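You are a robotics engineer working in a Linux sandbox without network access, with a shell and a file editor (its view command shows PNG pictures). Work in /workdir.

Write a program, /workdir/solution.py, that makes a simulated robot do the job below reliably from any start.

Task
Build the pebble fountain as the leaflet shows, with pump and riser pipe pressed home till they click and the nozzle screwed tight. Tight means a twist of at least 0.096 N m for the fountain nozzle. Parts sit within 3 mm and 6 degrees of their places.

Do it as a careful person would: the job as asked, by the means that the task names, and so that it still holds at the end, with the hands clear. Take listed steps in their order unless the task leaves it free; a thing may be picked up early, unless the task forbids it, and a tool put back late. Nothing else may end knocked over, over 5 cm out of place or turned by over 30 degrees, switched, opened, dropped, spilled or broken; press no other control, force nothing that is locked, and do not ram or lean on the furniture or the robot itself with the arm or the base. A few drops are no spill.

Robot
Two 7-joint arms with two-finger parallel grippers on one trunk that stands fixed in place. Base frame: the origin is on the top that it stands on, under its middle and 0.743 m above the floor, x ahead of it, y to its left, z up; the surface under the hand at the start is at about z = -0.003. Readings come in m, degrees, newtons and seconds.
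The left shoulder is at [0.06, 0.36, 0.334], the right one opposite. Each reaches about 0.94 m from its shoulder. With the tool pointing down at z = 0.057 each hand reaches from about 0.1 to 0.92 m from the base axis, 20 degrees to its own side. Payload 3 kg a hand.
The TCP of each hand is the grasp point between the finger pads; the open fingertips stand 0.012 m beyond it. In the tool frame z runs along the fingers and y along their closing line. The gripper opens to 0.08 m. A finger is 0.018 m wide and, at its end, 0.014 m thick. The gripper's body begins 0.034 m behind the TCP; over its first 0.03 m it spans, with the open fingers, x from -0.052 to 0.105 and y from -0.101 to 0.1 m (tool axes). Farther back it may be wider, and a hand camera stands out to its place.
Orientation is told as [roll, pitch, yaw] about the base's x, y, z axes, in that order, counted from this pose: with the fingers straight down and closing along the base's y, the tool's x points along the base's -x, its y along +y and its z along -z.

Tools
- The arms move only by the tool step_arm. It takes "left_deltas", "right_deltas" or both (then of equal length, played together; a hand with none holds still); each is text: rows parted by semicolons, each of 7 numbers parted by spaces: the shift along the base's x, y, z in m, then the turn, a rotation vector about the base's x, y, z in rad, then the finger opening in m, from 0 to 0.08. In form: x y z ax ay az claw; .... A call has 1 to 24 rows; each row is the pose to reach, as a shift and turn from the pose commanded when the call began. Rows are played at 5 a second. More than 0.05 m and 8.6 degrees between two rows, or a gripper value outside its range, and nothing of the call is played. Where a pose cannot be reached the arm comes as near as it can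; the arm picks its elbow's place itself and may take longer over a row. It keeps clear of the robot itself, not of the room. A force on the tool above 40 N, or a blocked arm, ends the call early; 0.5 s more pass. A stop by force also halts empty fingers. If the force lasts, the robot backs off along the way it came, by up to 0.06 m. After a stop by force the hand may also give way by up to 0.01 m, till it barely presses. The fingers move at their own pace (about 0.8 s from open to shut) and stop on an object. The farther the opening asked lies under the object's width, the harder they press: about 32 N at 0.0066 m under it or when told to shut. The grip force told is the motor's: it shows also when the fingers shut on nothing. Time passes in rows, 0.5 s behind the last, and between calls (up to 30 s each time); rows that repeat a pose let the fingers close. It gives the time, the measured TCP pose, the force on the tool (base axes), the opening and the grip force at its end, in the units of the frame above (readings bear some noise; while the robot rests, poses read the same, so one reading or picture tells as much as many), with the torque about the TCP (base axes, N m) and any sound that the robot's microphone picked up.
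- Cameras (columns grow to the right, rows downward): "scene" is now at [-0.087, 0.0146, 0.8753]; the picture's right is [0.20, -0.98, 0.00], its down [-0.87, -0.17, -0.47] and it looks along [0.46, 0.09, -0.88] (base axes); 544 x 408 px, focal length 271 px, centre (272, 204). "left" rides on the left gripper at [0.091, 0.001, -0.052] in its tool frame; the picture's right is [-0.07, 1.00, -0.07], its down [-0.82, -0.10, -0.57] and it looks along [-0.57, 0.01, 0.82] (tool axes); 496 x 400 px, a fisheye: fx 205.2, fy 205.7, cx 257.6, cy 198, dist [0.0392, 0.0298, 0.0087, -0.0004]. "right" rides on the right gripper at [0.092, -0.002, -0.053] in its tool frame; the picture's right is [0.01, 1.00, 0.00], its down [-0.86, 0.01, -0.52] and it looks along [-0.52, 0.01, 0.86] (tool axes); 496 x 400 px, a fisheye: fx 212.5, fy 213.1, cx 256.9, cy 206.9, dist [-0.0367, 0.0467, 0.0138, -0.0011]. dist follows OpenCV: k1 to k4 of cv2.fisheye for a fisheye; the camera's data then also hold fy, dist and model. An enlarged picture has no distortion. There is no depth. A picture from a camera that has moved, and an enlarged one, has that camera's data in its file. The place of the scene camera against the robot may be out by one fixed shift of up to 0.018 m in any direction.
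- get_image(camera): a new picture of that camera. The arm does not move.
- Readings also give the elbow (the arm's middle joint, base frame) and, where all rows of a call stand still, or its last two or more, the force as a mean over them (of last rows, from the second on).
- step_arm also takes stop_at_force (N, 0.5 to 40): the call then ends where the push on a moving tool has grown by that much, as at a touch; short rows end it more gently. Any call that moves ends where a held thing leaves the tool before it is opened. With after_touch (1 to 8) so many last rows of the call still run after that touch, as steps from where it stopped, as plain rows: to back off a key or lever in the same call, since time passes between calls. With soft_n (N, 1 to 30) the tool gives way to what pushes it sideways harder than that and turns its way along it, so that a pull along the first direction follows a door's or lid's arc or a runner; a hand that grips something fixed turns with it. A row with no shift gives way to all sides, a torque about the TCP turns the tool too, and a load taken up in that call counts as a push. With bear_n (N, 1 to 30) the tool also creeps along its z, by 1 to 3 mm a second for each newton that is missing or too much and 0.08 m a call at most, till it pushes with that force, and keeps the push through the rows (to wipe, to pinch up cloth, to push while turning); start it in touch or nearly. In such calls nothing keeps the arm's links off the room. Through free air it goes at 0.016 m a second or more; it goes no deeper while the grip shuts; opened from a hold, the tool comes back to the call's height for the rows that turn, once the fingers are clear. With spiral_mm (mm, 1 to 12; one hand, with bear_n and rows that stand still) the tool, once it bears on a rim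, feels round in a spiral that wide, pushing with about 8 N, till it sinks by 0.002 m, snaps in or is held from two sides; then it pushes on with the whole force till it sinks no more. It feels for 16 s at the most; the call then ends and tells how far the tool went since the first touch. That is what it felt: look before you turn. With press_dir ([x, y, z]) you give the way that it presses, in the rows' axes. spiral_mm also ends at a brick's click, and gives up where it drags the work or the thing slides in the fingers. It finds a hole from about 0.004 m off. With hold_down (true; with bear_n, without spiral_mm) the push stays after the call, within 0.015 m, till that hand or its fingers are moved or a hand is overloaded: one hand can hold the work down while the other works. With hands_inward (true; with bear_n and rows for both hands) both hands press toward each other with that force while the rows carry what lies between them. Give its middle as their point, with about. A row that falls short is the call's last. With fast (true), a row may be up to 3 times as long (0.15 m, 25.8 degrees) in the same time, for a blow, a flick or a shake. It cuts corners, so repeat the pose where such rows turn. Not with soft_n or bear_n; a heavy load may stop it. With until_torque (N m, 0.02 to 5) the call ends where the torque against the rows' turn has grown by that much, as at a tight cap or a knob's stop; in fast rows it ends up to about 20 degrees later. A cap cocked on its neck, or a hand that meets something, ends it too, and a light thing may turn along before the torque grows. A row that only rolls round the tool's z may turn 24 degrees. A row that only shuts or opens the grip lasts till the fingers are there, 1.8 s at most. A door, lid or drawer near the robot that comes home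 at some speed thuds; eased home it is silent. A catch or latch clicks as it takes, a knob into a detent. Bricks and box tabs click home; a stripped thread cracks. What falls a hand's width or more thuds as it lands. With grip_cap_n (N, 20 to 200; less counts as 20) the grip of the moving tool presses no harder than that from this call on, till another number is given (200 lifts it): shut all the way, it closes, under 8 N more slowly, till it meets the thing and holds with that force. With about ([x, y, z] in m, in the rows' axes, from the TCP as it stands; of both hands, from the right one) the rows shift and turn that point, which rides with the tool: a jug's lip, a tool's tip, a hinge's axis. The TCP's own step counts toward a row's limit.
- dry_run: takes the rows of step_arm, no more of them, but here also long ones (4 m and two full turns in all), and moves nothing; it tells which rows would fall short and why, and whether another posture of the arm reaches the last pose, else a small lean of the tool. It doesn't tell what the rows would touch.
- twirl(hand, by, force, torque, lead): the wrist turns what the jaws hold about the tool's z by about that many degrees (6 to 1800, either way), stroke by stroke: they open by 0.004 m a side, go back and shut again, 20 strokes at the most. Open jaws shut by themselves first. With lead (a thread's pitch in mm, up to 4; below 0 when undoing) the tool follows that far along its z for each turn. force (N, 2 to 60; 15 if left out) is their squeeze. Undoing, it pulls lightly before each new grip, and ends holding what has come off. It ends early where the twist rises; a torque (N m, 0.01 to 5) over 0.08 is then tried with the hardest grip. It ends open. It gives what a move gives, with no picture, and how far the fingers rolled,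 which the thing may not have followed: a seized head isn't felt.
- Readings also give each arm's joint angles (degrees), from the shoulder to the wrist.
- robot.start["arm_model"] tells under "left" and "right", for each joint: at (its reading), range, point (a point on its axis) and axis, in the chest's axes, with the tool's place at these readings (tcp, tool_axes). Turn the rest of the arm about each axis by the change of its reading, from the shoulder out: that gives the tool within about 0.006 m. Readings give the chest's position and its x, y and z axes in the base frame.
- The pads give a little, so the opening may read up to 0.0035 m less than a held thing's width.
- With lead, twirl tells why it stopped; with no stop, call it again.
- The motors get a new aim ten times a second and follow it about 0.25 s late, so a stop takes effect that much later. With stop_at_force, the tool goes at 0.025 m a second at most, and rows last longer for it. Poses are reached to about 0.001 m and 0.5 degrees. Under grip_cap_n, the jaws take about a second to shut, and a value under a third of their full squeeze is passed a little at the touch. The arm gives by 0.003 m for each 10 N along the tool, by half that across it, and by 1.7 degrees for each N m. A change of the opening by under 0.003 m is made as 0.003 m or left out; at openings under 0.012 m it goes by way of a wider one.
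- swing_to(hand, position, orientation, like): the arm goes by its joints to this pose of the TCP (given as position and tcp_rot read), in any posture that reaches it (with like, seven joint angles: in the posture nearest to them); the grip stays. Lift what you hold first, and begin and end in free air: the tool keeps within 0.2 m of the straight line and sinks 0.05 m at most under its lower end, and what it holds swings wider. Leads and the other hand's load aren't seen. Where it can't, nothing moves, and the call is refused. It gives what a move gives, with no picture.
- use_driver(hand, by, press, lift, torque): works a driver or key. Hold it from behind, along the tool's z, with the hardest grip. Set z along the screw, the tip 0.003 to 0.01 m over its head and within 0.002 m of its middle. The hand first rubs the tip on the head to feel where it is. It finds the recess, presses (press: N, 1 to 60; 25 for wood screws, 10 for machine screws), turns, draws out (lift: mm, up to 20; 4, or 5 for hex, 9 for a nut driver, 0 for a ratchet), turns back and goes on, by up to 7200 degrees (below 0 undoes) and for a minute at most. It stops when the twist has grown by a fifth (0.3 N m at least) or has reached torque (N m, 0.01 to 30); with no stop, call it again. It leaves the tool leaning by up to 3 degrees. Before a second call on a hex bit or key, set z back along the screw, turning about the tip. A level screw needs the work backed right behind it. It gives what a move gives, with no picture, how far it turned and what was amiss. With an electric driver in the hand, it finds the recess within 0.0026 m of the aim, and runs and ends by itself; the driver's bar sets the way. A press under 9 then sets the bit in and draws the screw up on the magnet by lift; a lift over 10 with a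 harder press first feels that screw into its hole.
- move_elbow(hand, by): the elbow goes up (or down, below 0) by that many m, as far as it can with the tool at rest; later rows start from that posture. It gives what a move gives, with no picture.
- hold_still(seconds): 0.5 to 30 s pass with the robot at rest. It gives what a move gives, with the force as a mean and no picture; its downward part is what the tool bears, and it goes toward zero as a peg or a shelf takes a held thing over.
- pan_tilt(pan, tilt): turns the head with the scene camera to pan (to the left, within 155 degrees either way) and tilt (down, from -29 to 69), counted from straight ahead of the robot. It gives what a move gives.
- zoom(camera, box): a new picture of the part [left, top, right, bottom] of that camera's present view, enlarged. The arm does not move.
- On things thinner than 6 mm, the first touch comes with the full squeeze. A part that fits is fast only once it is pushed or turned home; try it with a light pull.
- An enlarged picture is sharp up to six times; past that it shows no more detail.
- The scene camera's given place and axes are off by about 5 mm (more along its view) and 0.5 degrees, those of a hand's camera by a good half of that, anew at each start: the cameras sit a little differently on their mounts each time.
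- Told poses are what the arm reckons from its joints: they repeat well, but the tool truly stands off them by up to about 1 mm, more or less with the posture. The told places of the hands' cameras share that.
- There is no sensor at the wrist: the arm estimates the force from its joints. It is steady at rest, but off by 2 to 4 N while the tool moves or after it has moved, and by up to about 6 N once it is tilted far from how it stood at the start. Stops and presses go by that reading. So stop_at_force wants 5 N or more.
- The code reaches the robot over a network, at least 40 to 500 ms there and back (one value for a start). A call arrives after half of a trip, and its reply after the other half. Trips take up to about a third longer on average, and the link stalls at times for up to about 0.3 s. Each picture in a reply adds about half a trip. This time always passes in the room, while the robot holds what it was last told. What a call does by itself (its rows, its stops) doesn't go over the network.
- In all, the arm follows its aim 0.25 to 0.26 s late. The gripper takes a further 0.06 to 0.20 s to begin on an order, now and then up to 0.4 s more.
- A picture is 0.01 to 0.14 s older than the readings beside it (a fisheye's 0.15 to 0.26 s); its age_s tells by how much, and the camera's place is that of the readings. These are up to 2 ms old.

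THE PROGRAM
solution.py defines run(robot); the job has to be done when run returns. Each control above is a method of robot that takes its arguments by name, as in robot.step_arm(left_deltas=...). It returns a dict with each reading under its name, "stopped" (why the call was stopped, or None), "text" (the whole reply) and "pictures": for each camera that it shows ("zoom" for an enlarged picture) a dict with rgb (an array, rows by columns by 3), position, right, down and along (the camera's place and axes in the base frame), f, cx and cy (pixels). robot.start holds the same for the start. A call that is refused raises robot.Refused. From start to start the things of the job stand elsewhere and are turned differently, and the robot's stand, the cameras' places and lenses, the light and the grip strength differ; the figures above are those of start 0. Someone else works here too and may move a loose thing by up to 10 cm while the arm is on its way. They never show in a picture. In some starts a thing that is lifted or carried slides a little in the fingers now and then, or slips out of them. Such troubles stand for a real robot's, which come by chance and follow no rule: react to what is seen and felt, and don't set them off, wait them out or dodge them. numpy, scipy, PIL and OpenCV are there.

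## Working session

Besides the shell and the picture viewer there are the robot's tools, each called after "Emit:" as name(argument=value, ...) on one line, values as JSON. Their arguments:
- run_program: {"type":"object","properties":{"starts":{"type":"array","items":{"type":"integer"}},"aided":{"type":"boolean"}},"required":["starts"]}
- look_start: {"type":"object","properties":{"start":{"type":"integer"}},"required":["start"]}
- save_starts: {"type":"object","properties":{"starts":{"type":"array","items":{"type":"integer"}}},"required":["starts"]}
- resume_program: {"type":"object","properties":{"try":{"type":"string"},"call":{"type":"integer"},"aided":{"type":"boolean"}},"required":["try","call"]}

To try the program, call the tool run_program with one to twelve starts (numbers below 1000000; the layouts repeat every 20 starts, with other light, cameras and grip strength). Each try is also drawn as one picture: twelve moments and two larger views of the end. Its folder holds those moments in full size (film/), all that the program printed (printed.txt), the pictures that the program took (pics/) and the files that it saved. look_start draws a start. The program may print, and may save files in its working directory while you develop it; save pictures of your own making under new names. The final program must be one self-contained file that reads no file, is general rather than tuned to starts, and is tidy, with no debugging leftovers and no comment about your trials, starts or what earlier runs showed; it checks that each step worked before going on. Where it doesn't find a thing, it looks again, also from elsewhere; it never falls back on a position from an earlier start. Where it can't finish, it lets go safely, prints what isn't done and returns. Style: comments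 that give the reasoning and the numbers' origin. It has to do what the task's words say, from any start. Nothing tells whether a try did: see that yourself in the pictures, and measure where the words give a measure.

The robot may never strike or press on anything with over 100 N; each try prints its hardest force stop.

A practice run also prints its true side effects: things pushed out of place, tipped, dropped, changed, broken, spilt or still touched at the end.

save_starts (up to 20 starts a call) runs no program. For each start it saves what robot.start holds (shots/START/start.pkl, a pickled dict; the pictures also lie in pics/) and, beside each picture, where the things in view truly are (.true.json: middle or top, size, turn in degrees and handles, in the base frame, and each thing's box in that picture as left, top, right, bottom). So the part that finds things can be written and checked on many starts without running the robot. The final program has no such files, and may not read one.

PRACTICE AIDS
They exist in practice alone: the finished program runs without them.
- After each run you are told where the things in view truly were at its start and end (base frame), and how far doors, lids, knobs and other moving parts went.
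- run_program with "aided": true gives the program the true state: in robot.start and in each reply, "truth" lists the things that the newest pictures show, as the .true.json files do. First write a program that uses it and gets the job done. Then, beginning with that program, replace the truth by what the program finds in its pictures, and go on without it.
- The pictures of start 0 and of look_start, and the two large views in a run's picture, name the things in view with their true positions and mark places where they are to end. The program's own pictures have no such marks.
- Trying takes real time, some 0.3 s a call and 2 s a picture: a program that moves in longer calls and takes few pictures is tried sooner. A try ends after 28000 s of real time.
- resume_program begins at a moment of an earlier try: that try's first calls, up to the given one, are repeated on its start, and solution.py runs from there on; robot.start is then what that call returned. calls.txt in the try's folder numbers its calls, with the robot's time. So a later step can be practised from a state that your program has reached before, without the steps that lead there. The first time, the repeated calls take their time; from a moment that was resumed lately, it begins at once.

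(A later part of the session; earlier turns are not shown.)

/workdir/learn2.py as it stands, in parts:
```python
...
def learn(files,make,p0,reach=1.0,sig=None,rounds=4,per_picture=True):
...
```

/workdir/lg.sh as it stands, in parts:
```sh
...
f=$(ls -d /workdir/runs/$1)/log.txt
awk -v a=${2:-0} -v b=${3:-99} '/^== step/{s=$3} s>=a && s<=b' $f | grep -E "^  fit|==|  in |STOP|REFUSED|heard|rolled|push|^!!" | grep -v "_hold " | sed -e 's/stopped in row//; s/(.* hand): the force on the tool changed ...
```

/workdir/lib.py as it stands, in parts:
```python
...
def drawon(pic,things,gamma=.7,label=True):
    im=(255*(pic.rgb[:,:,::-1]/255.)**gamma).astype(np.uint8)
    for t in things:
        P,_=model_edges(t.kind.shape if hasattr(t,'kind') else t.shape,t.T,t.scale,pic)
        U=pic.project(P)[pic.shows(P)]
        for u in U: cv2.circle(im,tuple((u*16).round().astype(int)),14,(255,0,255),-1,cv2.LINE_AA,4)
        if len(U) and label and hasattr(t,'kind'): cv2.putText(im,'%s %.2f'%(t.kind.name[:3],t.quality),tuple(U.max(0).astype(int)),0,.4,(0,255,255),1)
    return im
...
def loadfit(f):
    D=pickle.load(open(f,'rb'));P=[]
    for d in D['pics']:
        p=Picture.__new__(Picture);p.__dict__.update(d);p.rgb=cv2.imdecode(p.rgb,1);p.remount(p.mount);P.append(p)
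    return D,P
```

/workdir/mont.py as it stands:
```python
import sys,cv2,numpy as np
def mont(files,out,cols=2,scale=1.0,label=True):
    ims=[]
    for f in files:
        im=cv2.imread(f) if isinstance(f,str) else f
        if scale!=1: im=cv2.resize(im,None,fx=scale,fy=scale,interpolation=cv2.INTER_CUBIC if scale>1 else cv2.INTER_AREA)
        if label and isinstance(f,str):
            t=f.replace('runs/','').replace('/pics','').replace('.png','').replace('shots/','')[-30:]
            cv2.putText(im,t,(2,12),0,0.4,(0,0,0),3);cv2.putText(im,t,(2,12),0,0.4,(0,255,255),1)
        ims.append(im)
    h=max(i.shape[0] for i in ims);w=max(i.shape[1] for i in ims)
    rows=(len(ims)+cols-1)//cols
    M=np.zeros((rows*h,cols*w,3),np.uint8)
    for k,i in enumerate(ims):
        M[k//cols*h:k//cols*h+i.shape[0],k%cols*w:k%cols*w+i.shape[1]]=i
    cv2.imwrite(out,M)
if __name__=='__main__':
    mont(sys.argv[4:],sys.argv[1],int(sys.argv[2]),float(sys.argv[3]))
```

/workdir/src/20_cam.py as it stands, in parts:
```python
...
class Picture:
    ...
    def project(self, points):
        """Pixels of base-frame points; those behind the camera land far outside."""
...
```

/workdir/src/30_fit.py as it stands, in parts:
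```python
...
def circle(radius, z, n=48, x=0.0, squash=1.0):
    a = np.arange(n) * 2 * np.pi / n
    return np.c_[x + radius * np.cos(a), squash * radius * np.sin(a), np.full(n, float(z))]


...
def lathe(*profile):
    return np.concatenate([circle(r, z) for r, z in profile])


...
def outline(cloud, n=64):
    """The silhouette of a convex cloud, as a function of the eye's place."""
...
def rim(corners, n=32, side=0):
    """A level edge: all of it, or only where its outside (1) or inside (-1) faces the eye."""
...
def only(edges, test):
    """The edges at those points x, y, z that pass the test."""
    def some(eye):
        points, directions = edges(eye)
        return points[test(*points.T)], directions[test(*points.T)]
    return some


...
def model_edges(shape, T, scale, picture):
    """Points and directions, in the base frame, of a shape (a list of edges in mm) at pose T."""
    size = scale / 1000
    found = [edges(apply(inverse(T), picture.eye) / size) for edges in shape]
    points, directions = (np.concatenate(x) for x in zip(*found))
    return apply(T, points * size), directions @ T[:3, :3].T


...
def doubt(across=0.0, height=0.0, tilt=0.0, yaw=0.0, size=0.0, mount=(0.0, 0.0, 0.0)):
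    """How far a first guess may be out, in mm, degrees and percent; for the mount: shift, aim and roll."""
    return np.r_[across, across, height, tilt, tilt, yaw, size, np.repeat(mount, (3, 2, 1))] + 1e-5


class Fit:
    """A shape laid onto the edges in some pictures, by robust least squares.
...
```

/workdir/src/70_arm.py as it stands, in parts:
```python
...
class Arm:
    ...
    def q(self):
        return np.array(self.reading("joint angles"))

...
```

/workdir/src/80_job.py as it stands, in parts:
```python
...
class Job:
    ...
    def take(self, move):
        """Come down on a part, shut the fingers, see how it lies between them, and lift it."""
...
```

```bash
cd /workdir && awk '/^== step/{s=$3} s==8' runs/037_start69/log.txt | sed 's/  */ /g; s/play<glide<//; s/stopped in row//; s/(.* hand): the force on the tool changed.*//' | cut -c1-130 | grep -v "measure_seat\|swing\|_seat\|_hold" | head -50
```

```text
== step 8 ring call 533 cpu 90 loose 11
535 819 move<visit l [716.7 255.3 364.3] F [1.2, -0.6, 0.0] w 0.0796 
537 822 move l [717.6 257.1 98.4] F [1.6, 0.0, 0.3] w 0.0796 
 fit 08_046_examine0 ring sup 0.96/0.53 mv [-0.6 -0.4 -3. ] at [720.6 258.9 -10.9] -0.0 sc 0.997
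540 826 move<visit l [717.5 258.4 97.3] F [1.2, 0.0, 1.8] w 0.0796 
542 827 move l [718.2 257.9 97.9] F [0.9, -0.7, 0.9] w 0.0796 
 fit 08_047_examine0 ring sup 0.67/0.42 mv [-0.3 0.1 -0.7] at [720.3 259. -8.7] -0.0 sc 0.997
544 829 move<take l [717.1 257.9 98.3] F [1.1, 0.0, 0.3] w 0.0293 
545 831 move<take l [717.6 258.5 30.7] F [1.6, -0.8, 1.2] w 0.0293 
546 833 take l [717.5 258. 7.6] F [1.5, 0.8, 1.4] w 0.0293 
547 835 play<jaws<take l [717.4 258. 7.5] F [1.5, 0.7, 1.6] w 0.0202 
 fit 08_048_take ring sup 0.86/0.56 mv [ 0.3 -0.6 -1.4 -0.4] at [720.6 258.4 -9.4] -0.0 sc 0.993
549 838 move<rise l [717.6 257.9 47.8] F [1.9, -0.5, -1.3] w 0.0202 
550 839 withdraw<travel l [717.4 258. 54.7] F [2.5, -0.1, -0.9] w 0.0202 
554 847 move<visit l [404. 18. 270.1] F [0.3, -0.2, 0.2] w 0.0202 
 hold ring: sup 1.00 clo 0.67 slid True 0.67 by [-1.11 -1.73 -0.13] [-11.7 4.55 0.05]
561 855 move<feel_down l [403.8 15.6 235.4] F [-0.2, -1.3, 0.2] w 0.0202 
562 856 feel_down<insert l [403.9 15.5 230.4] F [-0.1, 0.2, 1.1] w 0.0202 
563 857 feel_down<insert l [404.2 15.2 223.3] F [-0.2, -0.3, 1.3] w 0.0202 
564 860 feel_down<insert l [403.4 14.6 207.5] F [-1.6, -3.3, 4.8] w 0.0202 
565 861 feel_down<insert l [402.9 14.3 202.7] F [-0.3, -4.2, 2.2] w 0.0202 STOP  3 
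 in ring: left 75.7 short 0.0 depth 93.4 off [ 0.42 -1.26 0.71] err [-1.02 -1.18] [ 0.01 -0.13 -0. ]
566 863 move<rise l [404. 16. 239.7] F [-0.8, -0.6, -0.9] w 0.0202 
 hold ring: sup 0.99 clo 0.75 slid False 0.75 by [ 0.11 -0.12 -0.59] [-0. 0. 0.]
573 870 move<feel_down l [404.2 15.5 235.8] F [-0.5, -0.7, 0.4] w 0.0202 
574 871 feel_down<insert l [403.6 15.3 230.8] F [-0.1, 0.1, 0.8] w 0.0202 
575 872 feel_down<insert l [404.2 16.3 222.9] F [0.4, -0.4, 1.4] w 0.0202 
576 875 feel_down<insert l [403.3 14. 206.7] F [0.0, -3.1, 1.3] w 0.0202 
577 876 feel_down<insert l [403.4 14.4 202.1] F [-1.7, -2.4, 1.9] w 0.0202 STOP  3 
 in ring: left 75.0 short 0.0 depth 93.4 off [ 0.57 -1.38 0.13] err [-0.6 -1.07] [ 0.12 0.33 -0.11]
578 878 move<rise l [403.6 15.3 240.7] F [0.4, -1.0, 0.1] w 0.0202 
 hold ring: sup 0.99 clo 0.77 slid False 0.77 by [ 0.08 0.15 -0.26] [ 0. 0. -0.]
585 886 move<feel_down l [404.2 16.6 235.6] F [0.7, -1.5, -0.6] w 0.0202 
586 886 feel_down<insert l [404.3 16.5 230.7] F [0.5, -0.9, 0.3] w 0.0202 
587 887 feel_down<insert l [404.3 16.5 224.8] F [-0.9, 0.4, 0.2] w 0.0202 
588 890 feel_down<insert l [403.6 16.3 210.3] F [-0.8, -1.0, 1.3] w 0.0202 STOP  12 
 in ring: left 82.9 short 0.0 depth 93.4 off [ 0.46 -1.22 0.2 ] err [-0.48 -0.36] [-0.17 -0.04 -0.23]
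589 892 move<rise l [403.4 17.1 240.9] F [-0.2, -1.7, -1.6] w 0.0202 
 hold ring: sup 1.00 clo 0.78 slid False 0.79 by [-0.04 0.3 -0.14] [0. 0. 0.]
596 900 move<feel_down l [403.6 13.3 236.5] F [-0.5, -1.3, -0.4] w 0.0202 
597 901 feel_down<insert l [403.6 14.1 231.4] F [-0.2, -1.3, 0.2] w 0.0202 
598 902 feel_down<insert l [403.5 14. 224.2] F [-1.4, -1.1, 0.1] w 0.0202 
599 905 feel_down<insert l [403.6 13.8 207.4] F [-1.0, -0.5, 0.5] w 0.0202 
600 906 feel_down<insert l [403.5 13.8 202.1] F [-1.5, -1.2, 1.4] w 0.0202 STOP  3 
 in ring: left 74.1 short 0.0 depth 93.4 off [ 0.37 -1.23 0.72] err [ 0.06 -0.22] [-0.18 -0.09 0.1 ]
601 908 move<rise l [403. 13.5 241.4] F [-0.6, -0.7, -1.6] w 0.0202 
 hold ring: sup 1.00 clo 0.78 slid False 0.79 by [ 0.14 -0.11 0.09] [0. 0. 0.]
608 915 move<feel_down l [402.8 15.7 235.8] F [-0.5, -0.6, -0.1] w 0.0202 
609 916 feel_down<insert l [402.8 15.8 232. ] F [0.2, -1.1, 0.6] w 0.0202 
610 917 feel_down<insert l [402.4 15. 225.1] F [0.6, -0.5, 0.2] w 0.0202 
```

```bash
cd /workdir && cat vf.py fm.py; ls runs/037_start69/f08*pkl | head -5; ls runs/037_start68/f06*pkl | head -5
```

```text
# vf.py SHAPE size RUN/tag ... : full-size overlays of saved fits, cropped round the model
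import sys,glob
from lib import *
from mont import mont
from types import SimpleNamespace as NS
ims=[];size=int(sys.argv[2])
for a in sys.argv[3:]:
    r,t=a.split('/');D,P=loadfit(glob.glob(f'runs/{r}*/f*{t}*.pkl')[0]);sh=eval(sys.argv[1]);sh=getattr(sh,'shape',sh)
    for p in P:
        im=drawon(p,[NS(shape=sh,T=D['T'],scale=D['scale'])],.9)
        U=p.project(model_edges(sh,D['T'],D['scale'],p)[0]);c=(U.min(0)+U.max(0))/2;h=np.ptp(U,axis=0).max()*1.3
        ims.append(cv2.resize(cv2.getRectSubPix(im,(int(h),int(h)),tuple(c)),(size,size),interpolation=cv2.INTER_CUBIC)[::-1,::-1].copy())
        cv2.putText(ims[-1],'%s %.1fpx/mm'%(a,pixels_per_mm(p,model_edges(sh,D['T'],D['scale'],p)[0][0])),(2,12),0,.4,(255,0,0),1)
mont(ims,'tmp/a.png',min(len(ims),1400//size))
import sys,glob,cv2
from mont import mont
fs=sum((sorted(glob.glob(f'/workdir/runs/{a.split("/")[0]}*/f{a.split("/")[1]}*.jpg')) for a in sys.argv[1:]),[])
mont([cv2.imread(f) for f in fs],'/workdir/tmp/a.png',min(6,len(fs)),1);print(len(fs))
runs/037_start69/f08_046_examine0.pkl
runs/037_start69/f08_047_examine0.pkl
runs/037_start69/f08_048_take.pkl
runs/037_start69/f08_049_hold.pkl
runs/037_start69/f08_050_seat.pkl
runs/037_start68/f06_039_examine0.pkl
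runs/037_start68/f06_040_take.pkl
runs/037_start68/f06_041_hold.pkl
runs/037_start68/f06_042_seat.pkl
runs/037_start68/f06_043_hold.pkl
```

```bash
cd /workdir && grep -h "  hold" runs/037*/log.txt | awk '!($2=="ring:" && $8=="False" && n++>3)' | sed 's/  */ /g' | cut -c1-120; ./py vf.py RING 340 037_start69/048_take 037_start69/049_hold 037_start68/040_take 037_start68/041_hold
```

```text
 hold pump: sup 0.91 clo 0.62 slid False 0.68 by [-0.26 0.29 0.35] [-0. 0. -0.32]
 hold filter: sup 0.96 clo 0.84 slid False 0.84 by [-0.01 0.18 0.14] [-0. 0. 0.48]
 hold filter: sup 0.96 clo 0.75 slid False 0.79 by [-0.2 0.29 0.12] [-0. 0. 0.09]
 hold pipe: sup 0.82 clo 0.64 slid False 0.64 by [-0.09 0.43 0.15] [ 0.05 -0.11 -0. ]
 hold deck: sup 0.80 clo 0.65 slid True 0.65 by [-0.51 -0.28 -0.81] [ 0.73 -0.51 -0.19]
 hold pump: sup 0.85 clo 0.70 slid True 0.70 by [ 0.02 -0.14 -3.44] [-0.21 0. -0.12]
 hold filter: sup 0.94 clo 0.90 slid False 0.90 by [-0.13 0.32 -0.17] [0. 0. 0.1]
 hold filter: sup 0.96 clo 0.95 slid True 0.95 by [-0.11 -0.11 -3.24] [-1.09 0.26 -0.01]
 hold pipe: sup 0.77 clo 0.62 slid False 0.61 by [ 0.15 0.07 -0.21] [ 0.19 0.02 -0. ]
 hold deck: sup 0.80 clo 0.63 slid True 0.63 by [0.5 0.58 0.14] [-0.35 0.58 -0.1 ]
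 hold pump: sup 0.84 clo 0.70 slid False 0.71 by [ 0.1 -0.18 0.03] [-0. -0. 0.4]
 hold filter: sup 0.85 clo 0.81 slid False 0.81 by [0.14 0.24 0.34] [ 0. 0. -0.12]
 hold filter: sup 0.93 clo 0.85 slid False 0.85 by [ 0.38 -0.05 0.01] [-0. -0. -0.22]
 hold pipe: sup 0.80 clo 0.65 slid False 0.65 by [ 0.07 0.01 -0.07] [-0.13 -0.05 0. ]
 hold deck: sup 0.89 clo 0.60 slid False 0.62 by [ 0.42 0.09 -0.16] [0. 0. 0.02]
 hold grey pebble: sup 0.88 clo 0.65 slid False 0.64 by [0.03 0.01 0.13] [ 0. -0. 0.25]
 hold ring: sup 0.94 clo 0.67 slid True 0.67 by [ 0.85 -1.91 -2.99] [-4.74 -3.12 -0. ]
 hold ring: sup 1.00 clo 0.71 slid True 0.71 by [ 1.18 -1.78 -2.05] [-9.14 -6.23 -0. ]
 hold ring: sup 1.00 clo 0.73 slid False 0.78 by [0.2 0.12 0.1 ] [-0. -0. 0.]
 hold ring: sup 0.98 clo 0.74 slid False 0.79 by [ 0. -0.03 -0.09] [-0. -0. -0.]
 hold ring: sup 0.98 clo 0.75 slid False 0.77 by [-0.08 -0.09 -0.28] [-0. -0. -0.]
 hold ring: sup 0.93 clo 0.77 slid False 0.79 by [ 0.52 -0.09 -0.1 ] [ 0. -0. -0.]
 hold ring: sup 1.00 clo 0.94 slid True 0.94 by [-0.91 1.37 0.47] [ 4.68 2.99 -0.22]
 hold ring: sup 0.94 clo 0.63 slid True 0.63 by [ 0.55 -2.93 -2.49] [-12.69 -1.11 -0.07]
 hold ring: sup 0.97 clo 0.71 slid True 0.71 by [ 0.45 -0.96 -0.56] [-5.64 -1.41 0.07]
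 hold ring: sup 1.00 clo 0.85 slid True 0.85 by [-0.08 0.86 -0.01] [ 5.76 0.37 -0.4 ]
 hold ring: sup 0.93 clo 0.71 slid True 0.71 by [ 0.32 -1.2 -2.19] [-4.36 -3.35 0. ]
 hold ring: sup 1.00 clo 0.74 slid True 0.74 by [ 1.34 -1.56 0.03] [-8.51 -6.74 -0.07]
 hold pump: sup 0.95 clo 0.78 slid False 0.79 by [-0.17 0.12 -0.26] [ 0. -0. 0.15]
 hold filter: sup 0.98 clo 0.93 slid False 0.93 by [-0.25 -0.25 0.03] [ 0. 0. -0.18]
 hold filter: sup 1.00 clo 0.90 slid False 0.90 by [ 0.28 0.49 -0.14] [-0. -0. 0.02]
 hold pipe: sup 0.74 clo 0.59 slid False 0.53 by [-0.58 -0.21 0.02] [ 0.12 0.15 -0. ]
 hold deck: sup 0.69 clo 0.52 slid False 0.55 by [ 0.08 -0.06 -0.33] [-0. 0. -0.08]
 hold grey pebble: sup 0.76 clo 0.55 slid True 0.55 by [-0.39 0.33 0.99] [ 0.54 -0.9 0.11]
 hold ring: sup 0.93 clo 0.69 slid True 0.69 by [ 0.08 -0.09 -0.62] [-0.8 -3.11 -0. ]
 hold red pebble: sup 0.84 clo 0.57 slid False 0.63 by [0.02 0.11 0.2 ] [0. 0. 0.08]
 hold ring: sup 1.00 clo 0.67 slid True 0.67 by [-1.11 -1.73 -0.13] [-11.7 4.55 0.05]
 hold ring: sup 0.98 clo 0.68 slid True 0.68 by [-0.17 -2.13 -0.06] [-12.36 1.41 0.08]
 hold ring: sup 0.98 clo 0.64 slid True 0.64 by [-1.2 -2.3 -0.61] [-11.27 4.32 0.12]
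```

View /workdir/tmp/a.png

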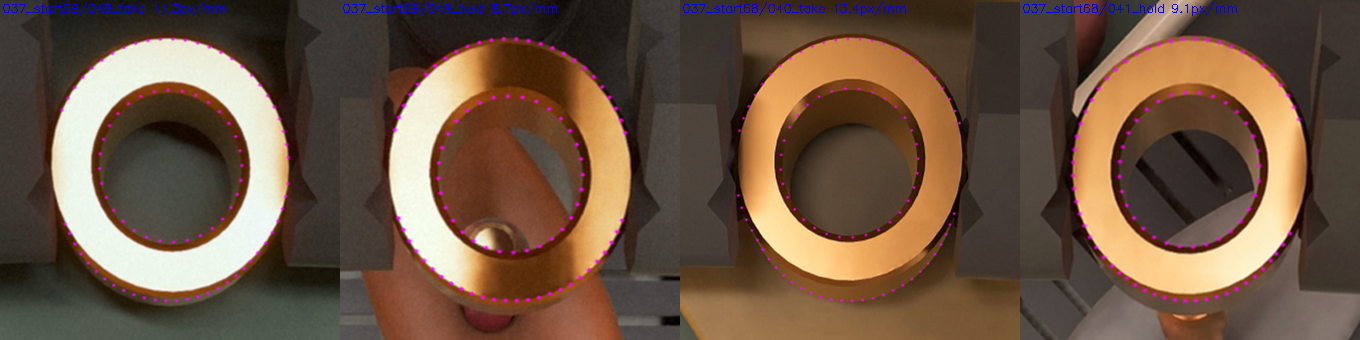

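```bash
cd /workdir && for s in 66 67 68 69; do echo S$s; grep -E "drag_round" runs/037_start$s/log.txt | grep -E "STOP|play<drag" | sed 's/  */ /g; s/<true.*finish//; s/<true_up//; s/play<glide<//; s/stopped in row.*//' | cut -d' ' -f3-12 | head -$([ $s = 67 ] && echo 18 || echo 8); done; cat learn2.py; grep -B3 "strays" runs/037_start69/log.txt | cut -c1-220
```

```text
S66
feel_down<drag_round l [366.7 52.9 69. ] F [1.7, -0.5, -1.6]
play<drag_round l [366.4 52.9 67.5] F [0.8, 2.0, -3.0] w
play<drag_round l [381.1 213.9 64.8] F [0.4, -5.0, 4.9] w
play<drag_round l [365.8 53.3 63.4] F [1.1, -1.6, -2.3] w
play<drag_round l [380.1 214.7 61.4] F [-3.8, -3.7, -0.4] w
play<drag_round l [366. 52.8 61.2] F [0.5, 0.4, -2.1] w
play<drag_round l [380.8 214.6 61.9] F [-2.2, -4.3, 0.1] w
play<drag_round l [365.7 52.8 59.9] F [0.0, -0.3, -1.4] w
S67
feel_down<drag_round l [375.4 14.9 78. ] F [1.4, -1.1, 3.0]
play<drag_round l [377.8 14.6 78. ] F [0.4, -2.1, 4.7]
feel_down<drag_round l [375.5 188. 78. ] F [1.4, -1.8, 1.4]
play<drag_round l [374.2 188.2 77.9] F [1.9, -3.1, 7.3] w
feel_down<drag_round l [375.3 15.6 77.8] F [1.0, -0.6, 2.8] w
play<drag_round l [377.1 15.4 78. ] F [-0.9, 0.8, 8.7]
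feel_down<drag_round l [374.7 187.7 77.9] F [1.5, -2.2, 1.5] w
play<drag_round l [374. 188.4 78. ] F [1.0, -1.9, 5.2]
feel_down<drag_round l [376.1 15. 78.3] F [0.6, 0.6, 1.9] w
play<drag_round l [378.2 15.2 76. ] F [1.5, 0.3, 0.1]
play<drag_round r [372.2 187.7 69.4] F [-0.7, -1.4, 1.0] w
play<drag_round l [377.8 15.7 68.8] F [1.3, -0.7, -1.1] w
play<drag_round r [372.8 187.5 65.9] F [-1.0, -1.1, 0.9] w
play<drag_round l [377.7 15.8 68.9] F [1.8, -0.1, 0.4] w
play<drag_round r [372.4 187.8 66.1] F [0.4, -1.0, 1.4] w
play<drag_round l [377.9 15.6 68.5] F [2.0, -0.2, 0.1] w
play<drag_round r [373.2 187.8 66. ] F [-1.0, -1.1, 2.0]
S68
play<drag_round l [386.3 31.9 66.3] F [-1.9, 0.8, 0.0] w
play<drag_round l [433.3 197.6 66.2] F [-1.0, 0.9, 3.7] w
play<drag_round l [386.3 31.1 66.3] F [-1.1, 1.8, -0.3] w
play<drag_round l [432.8 197.3 66.5] F [0.1, 2.0, 2.0] w
play<drag_round l [385.4 31.3 66.2] F [-0.5, 1.7, 2.4] w
play<drag_round l [431.9 197.7 66.4] F [-0.1, 1.6, 1.6] w
play<drag_round l [386. 31.9 66.5] F [-0.6, 1.8, 1.2] w
S69
play<drag_round l [382.1 -60. 65.5] F [-0.9, -0.6, 0.2] w
# learn shape parameters from saved fits: each picture gets its own lateral shift
import glob
from lib import *
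def learn(files,make,p0,reach=1.0,sig=None,rounds=4,per_picture=True):
    data=[]
    for f in files:
        D,P=loadfit(f)
        for Q in ([[p] for p in P] if per_picture else [P]): data.append([Q,D['T'],D['kit']])
    p=np.array(p0,float);sig=doubt(2,0.3) if sig is None else sig
    for it in range(rounds):
        A=np.eye(len(p))*4;b=np.zeros(len(p));cl=[]
        for d in data:
            Q,T,sc=d;f=Fit(make(*p),Q,T,sc,sig,reach);cl.append(f.closeness);Js=[];Ks=[];ms=[];ws=[]
            if f.support<.35: continue
            for q in Q:
                pts,dirs=model_edges(make(*p),f.T,sc,q);U,N=edge_pixels(q,pts,dirs);seen=q.shows(pts)
                if seen.sum()<5: continue
                k=pixels_per_mm(q,pts.mean(0));r=max(1.5,(0.8 if it<2 else .4)*k)
                J,m,c=f.equations(q,q.smooth(),r/k);K=[]
                for i in range(len(p)):
                    pp=p.copy();pp[i]+=.05;P2,D2=model_edges(make(*pp),f.T,sc,q);U2=q.project(P2)
                    j=cKDTree(P2).query(pts)[1];K.append(np.clip(np.sum((U2[j]-U)*N,1)/.05,-3*k,3*k)[seen]/(.3*r))
                Js.append(J);Ks.append(np.array(K).T);ms.append(m);ws.append((c/(c+.05))**2/(1+m**2))
            J,K,m,w=map(np.concatenate,(Js,Ks,ms,ws))
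            H=J.T@(w[:,None]*J)+np.diag(sig**-2.);C=J.T@(w[:,None]*K)
            A+=K.T@(w[:,None]*K)-C.T@np.linalg.solve(H,C);b+=K.T@(w*m)
        print(it,len(data),'clo %.3f'%np.mean(cl),p.round(2).tolist());p+=np.linalg.solve(A,b)
    return p
405 627 swing_to<swing<swing<swing<swing r [ 331.3 -119.4  152.7] F [4.2, 2.1, 2.8] w 0.0799  
406 swing_to REFUSED it found no way there; nothing moved right [[103.1, -40.0, -85.6, 164.4, 131.0, 20.2, -52.0]] [114.7, -45.0, -93.2, 164.5, 142.8, 11.2, -62.9]
407 630 play<glide<move<swing r [ 257.5 -106.9  123.8] F [4.6, 0.6, 4.1] w 0.0799  
!! the right arm strays from its way
```

```bash
cd /workdir && cat > tmp/q.py <<'EOF'
from learn2 import *
fs=[f for k in ('06','08','10','12') for f in glob.glob(f'runs/03[0-7]*/f{k}_*take.pkl')]
print(len(fs))
ok=[]
for f in fs:
    try: loadfit(f);ok.append(f)
    except Exception as e: print(f,e)
def make(R,c,H,r1,r2):
    return [outline(lathe((R-c,0),(R,c),(R,H-c),(R-c,H))),rim(circle(r1,H)),rim(circle(r2,H))]
learn(ok,make,[10.6,.8,11.6,9.9,6.7],1.5)
EOF
./py tmp/q.py
```

```text
16
0 16 clo 0.417 [10.6, 0.8, 11.6, 9.9, 6.7]
1 16 clo 0.512 [10.49, 0.52, 11.39, 10.22, 6.76]
2 16 clo 0.628 [10.34, 0.33, 11.81, 10.24, 6.8]
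3 16 clo 0.727 [10.32, 0.15, 11.79, 10.28, 6.88]
```

```bash
cd /workdir && cat > tmp/q.py <<'EOF'
from learn2 import *
from types import SimpleNamespace as NS
fs=[f for k in ('06','08','10','12') for f in glob.glob(f'runs/03[0-7]*/f{k}_*take.pkl')]
def make(R,H,r1,r2):
    return [only(outline(lathe((R-.6,0),(R,.6),(R,H-.6))),lambda x,y,z:z<H-1.5),rim(circle(r1,H)),rim(circle(r2,H))]
p=learn(fs,make,[10.8,11.8,10.25,6.9],1.5)
ims=[]
for f in fs[::2]:
    D,P=loadfit(f);sh=make(*p);ft=Fit(sh,P,D['T0'],D['kit'],doubt(2,.8,size=.4),2);q=P[0];print(f[5:28],'%.2f %.2f'%(ft.support,ft.closeness),ft.moved[[0,1,2,6]],1000*(ft.T-D['T'])[:3,3])
    im=drawon(q,[NS(shape=sh,T=ft.T,scale=ft.scale)],.9)
    U=q.project(model_edges(sh,D['T'],D['scale'],q)[0]);c=(U.min(0)+U.max(0))/2;h=np.ptp(U,axis=0).max()*1.3
    ims.append(cv2.resize(cv2.getRectSubPix(im,(int(h),int(h)),tuple(c)),(280,280),interpolation=cv2.INTER_CUBIC)[::-1,::-1].copy())
mont(ims,'tmp/a.png',4)
EOF
./py tmp/q.py
```

```text
0 16 clo 0.792 [10.8, 11.8, 10.25, 6.9]
1 16 clo 0.747 [10.44, 12.57, 10.21, 6.83]
2 16 clo 0.698 [10.09, 13.74, 10.09, 6.75]
3 16 clo 0.717 [10.03, 14.11, 10.06, 6.74]
033_start64/f06_110_tak 0.92 0.81 [-0.48  0.59  0.09  0.03] [-0.52  0.43 -0.17]
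037_start68/f06_040_tak 0.90 0.75 [-0.18 -0.22 -1.01 -0.3 ] [-0.42 -0.11 -0.33]
037_start69/f06_035_tak 0.84 0.78 [-0.85 -0.3  -0.09 -0.02] [-0.75 -0.32  1.01]
033_start64/f08_123_tak 0.86 0.72 [-0.56  0.66  0.04  0.02] [-1.21  1.59  1.73]
033_start64/f08_177_tak 0.86 0.71 [-0.35 -0.77  0.38  0.12] [-1.06 -1.54  1.87]
037_start69/f08_048_tak 0.88 0.81 [ 1.15 -0.47 -0.33 -0.08] [0.82 0.09 1.09]
037_start69/f08_066_tak 0.87 0.79 [ 0.91 -0.01 -0.59 -0.16] [0.38 0.85 1.16]
032_start60/f10_019_tak 0.95 0.79 [ 0.35  0.02 -0.85 -0.24] [ 0.59 -0.09  0.2 ]
```

View /workdir/tmp/a.png

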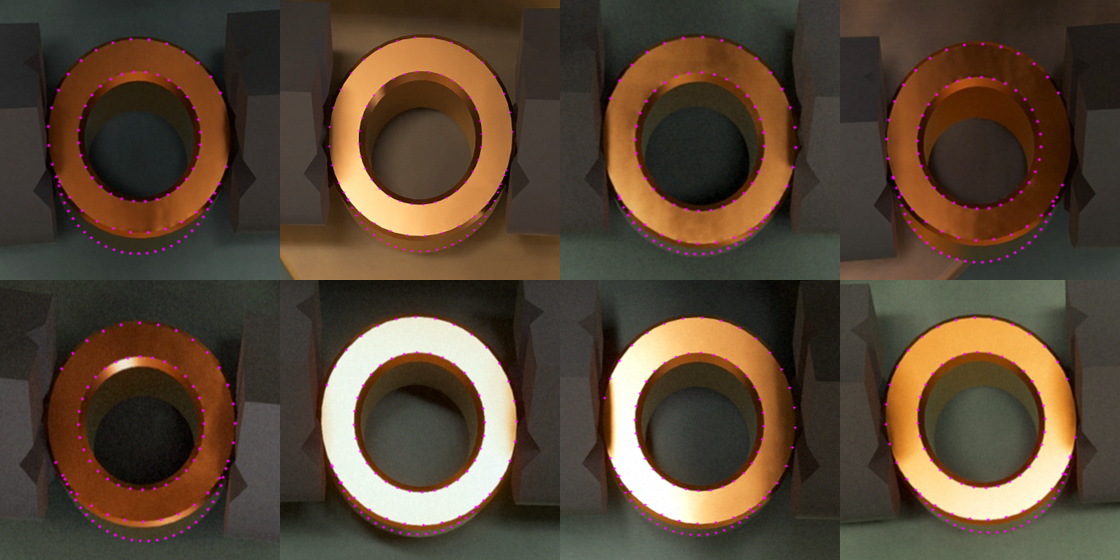

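```bash
cd /workdir && cat > tmp/q.py <<'EOF'
from learn2 import *
fs=[f for k in ('06','08','10','12') for f in glob.glob(f'runs/03[0-7]*/f{k}_*take.pkl')]
def make(r1,r2,R=10.6,H=11.6):
    return [outline(lathe((R-.5,0),(R,.5),(R,H-.5),(R-.5,H))),rim(circle(r1,H),48),rim(circle(r2,H),48)]
p=learn(fs,make,[10.25,6.9],1.5)
p=learn([f for f in fs if '037' in f],make,[10.25,6.9],1.5)
for f in fs[::2]:
    D,P=loadfit(f);sh=make(*p);ft=Fit(sh,P,D['T0'],D['kit'],doubt(2,.8,size=.4),2);q=P[0];print(f[5:28],'%.2f %.2f'%(ft.support,ft.closeness),ft.moved[[0,1,2,6]],1000*(ft.T-D['T'])[:3,3])
EOF
./py tmp/q.py; sed -n '/^def match_near/,$p' src/50_find.py; ls runs/03[0-7]*/f14*pkl
```

```text
0 16 clo 0.621 [10.25, 6.9]
1 16 clo 0.629 [10.33, 6.9]
2 16 clo 0.638 [10.36, 6.91]
3 16 clo 0.672 [10.37, 6.94]
0 7 clo 0.613 [10.25, 6.9]
1 7 clo 0.654 [10.33, 6.92]
2 7 clo 0.695 [10.37, 6.95]
3 7 clo 0.746 [10.4, 6.98]
033_start64/f06_110_tak 0.87 0.76 [ 0.36 -0.07 -0.73 -0.22] [ 0.33 -0.24 -0.99]
037_start68/f06_040_tak 0.87 0.78 [ 0.73 -0.12 -1.96 -0.6 ] [ 0.49 -0.   -1.28]
037_start69/f06_035_tak 0.90 0.77 [-0.17 -0.02 -0.94 -0.26] [-0.07 -0.04  0.16]
033_start64/f08_123_tak 0.87 0.46 [-0.05 -0.12  0.07  0.02] [-0.71  0.8   1.76]
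033_start64/f08_177_tak 0.64 0.38 [ 0.71  0.66 -1.66 -0.48] [ 0.   -0.12 -0.18]
037_start69/f08_048_tak 0.92 0.80 [ 0.46 -0.53 -1.14 -0.32] [0.13 0.02 0.28]
037_start69/f08_066_tak 0.90 0.78 [ 0.61 -0.68 -1.36 -0.39] [0.07 0.17 0.39]
032_start60/f10_019_tak 0.92 0.80 [-0.45  0.13 -1.68 -0.48] [-0.21  0.02 -0.62]
def match_near(shape, thing, picture, far, turned=0):
    """The best pose for a shape within `far` mm and `turned` degrees of where a thing is thought to be."""
    steps = np.linspace(-far, far, 21) / 1000
    places = thing.place + np.stack(np.meshgrid(steps, steps, [0]), -1).reshape(-1, 3)
    step, yaws = far / 10, yaw_of(thing.T) + np.arange(-turned, turned + 1, 2)
    size = pixels_per_mm(picture, model_edges(shape, thing.T, thing.scale, picture)[0].mean(0))
    image = edge_image(picture, np.zeros(picture.rgb.shape[:2]), 0.4 * step * size)
    return best_match(shape, thing.scale, places, yaws, step, picture, image)[1]


class Search:
    """Looks for parts that stand at height z in one picture; `bare` marks the empty ground in it."""

    def __init__(self, picture, bare, z, within=None):
        self.picture, self.bare, self.z = picture, bare, z
        coarse = map_cells(5 * COARSE, z)
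        if within is None:
            within = coarse[picture.holds(picture.project(coarse), 0)]
        low, high = within.min(0) - 0.05, within.max(0) + 0.05
        self.cells = np.stack(np.meshgrid(*(np.arange(low[k], high[k], FINE) for k in (0, 1)), [z],
                                          indexing="ij"), -1)[:, :, 0]
        # Ground that shows through a part's hole (13 mm) does not count as ground.
        ground = cv2.medianBlur(np.uint8(picture.marked(self.cells, bare)), 3)
        self.ground = cv2.morphologyEx(ground, cv2.MORPH_OPEN, disc(0.007 / FINE))
        self.tints = picture.sample(picture.project(self.cells), picture.tints)
        self.inland = 1000 * FINE * cv2.distanceTransform(1 - self.ground, cv2.DIST_L2, 5).clip(0, 999)

    def patches(self, kind, step):
        """Groups of places where an island in the ground is about as wide as the part."""
        body = kind.solids[0]
        half_width, height = np.ptp(body[:, :2], axis=0).min() / 2, body[:, 2].max()
        around = 2 * int((kind.radius + 0.3 * height + 15) / 1000 / FINE) + 1
        # A straight shore leaves this share of ground in the window; an island leaves more.
        shore = 0.5 - self.inland / (1000 * FINE * around)
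        fits = cv2.blur(np.float32(self.ground), (around, around)) > shore + 0.05
        fits &= (self.inland > 0.75 * half_width) & (self.inland < 1.15 * half_width + 0.5 * height + 3)
        fits &= cv2.blur(np.float32(kind.coloured(self.tints)), (int(half_width / 500 / FINE),) * 2) > 0.3
        every = max(1, round(step / 1000 / FINE))
        labels, count = ndimage.label(fits[::every, ::every], np.ones((3, 3)))
        eye = self.picture.eye
        for label, window in enumerate(ndimage.find_objects(labels), 1):
            places = self.cells[::every, ::every][window][labels[window] == label]
            yield places + (eye - places) * [1, 1, 0] * height / 2000 / (eye[2] - self.z)

    def standing_free(self, thing):
        """The share of a thing's silhouette that is not ground and has ground just outside it."""
        picture = self.picture
        inside = picture.silhouette(thing.solids())
        if not inside.any():
            return 0.0
        out = (cv2.distanceTransform(np.uint8(~inside), cv2.DIST_L2, 3) - 1.5) / pixels_per_mm(picture, thing.place)
        # A shiny part tints the ground for some 5 mm around it.
        return self.bare[(out > 3) & (out < 9)].mean() * (1 - self.bare[inside].mean())

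    def sightings(self, kind, scales):
        """All that may be such a part, each with a quality of up to 1; of several scales, the best is refined."""
        step = max(2.0, kind.radius / 25)
        yaws = np.linspace(0, 180, int(kind.radius / step) + 4 if kind.period else 1, endpoint=False)
        image = edge_image(self.picture, self.bare, 0.7 + 0.15 * step)
        matches = [(*max((best_match(kind.shape, scale, places, yaws, step, self.picture, image)
                          for scale in scales), key=first), places) for places in self.patches(kind, step)]
        sigma = doubt(across=2 * step, yaw=10 * bool(kind.period), size=len(scales) - 1)
        found = []
        for score, T, scale, places in sorted(matches, key=first)[-5:]:
            if score > 0.55:
                # The circles of a round part also match each other, so its island's middle is tried too.
                guesses = [T] if kind.period else [T, upright(places.mean(0))]
                fit = best_fit(kind, [self.picture], guesses, scale, sigma, step)
                thing = Thing(kind, fit.T, fit.scale)
                thing.quality = fit.closeness * fit.seen ** 0.5 * (0.2 + 0.8 * self.standing_free(thing))
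                thing.pic = self.picture  #DEV
                found.append(thing)
        return found

    def leaflets(self):
        """Poses and scales for the leaflets: pale cards that face the robot, with ground at their lower edge."""
        shore = self.cells[::2, ::2][abs(self.inland[::2, ::2] - 4) < 3]
        middle = shore + LEAFLET_FACE.mean(0) / 1000
        pale = LEAFLET.coloured(self.picture.tints) & ~self.bare
        pale = cv2.blur(np.float32(pale), (int(250 * pixels_per_mm(self.picture, middle.mean(0))),) * 2)
        shore = shore[self.picture.marked(middle, pale > 0.5) & self.picture.shows(middle)]
        image, yaws = edge_image(self.picture, self.bare, 1.2), np.arange(-30, 31, 2)
        while len(shore):
            _, T, scale = max((best_match(LEAFLET.shape, scale, shore, yaws, 6, self.picture, image)
                               for scale in np.arange(0.85, 1.2, 0.03)), key=first)
            shore = shore[np.linalg.norm(shore - T[:3, 3], axis=1) > 0.4]
            yield T, scale


def closest(fits):
    return max(fits, key=lambda fit: fit.closeness)


def best_fit(kind, pictures, guesses, *more):
    """The two ends of a pebble, or of the board, differ only a little, so both are tried."""
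    ways = (0, 180) if kind.period == 360 else (0,)
    return closest(Fit(kind.shape, pictures, T @ upright([0, 0, 0], way), *more) for T in guesses for way in ways)
runs/032_start60/f14_046_examine.pkl
runs/032_start60/f14_047_take.pkl
runs/032_start60/f14_048_check_hold.pkl
runs/032_start60/f14_049_measure_seat.pkl
runs/032_start60/f14_050_measure_seat.pkl
runs/032_start60/f14_051_check_hold.pkl
runs/032_start60/f14_052_measure_seat.pkl
runs/032_start60/f14_053_measure_seat.pkl
runs/032_start60/f14_054_check_hold.pkl
runs/032_start60/f14_055_measure_seat.pkl
runs/032_start60/f14_056_measure_seat.pkl
runs/032_start60/f14_057_tighten.pkl
```

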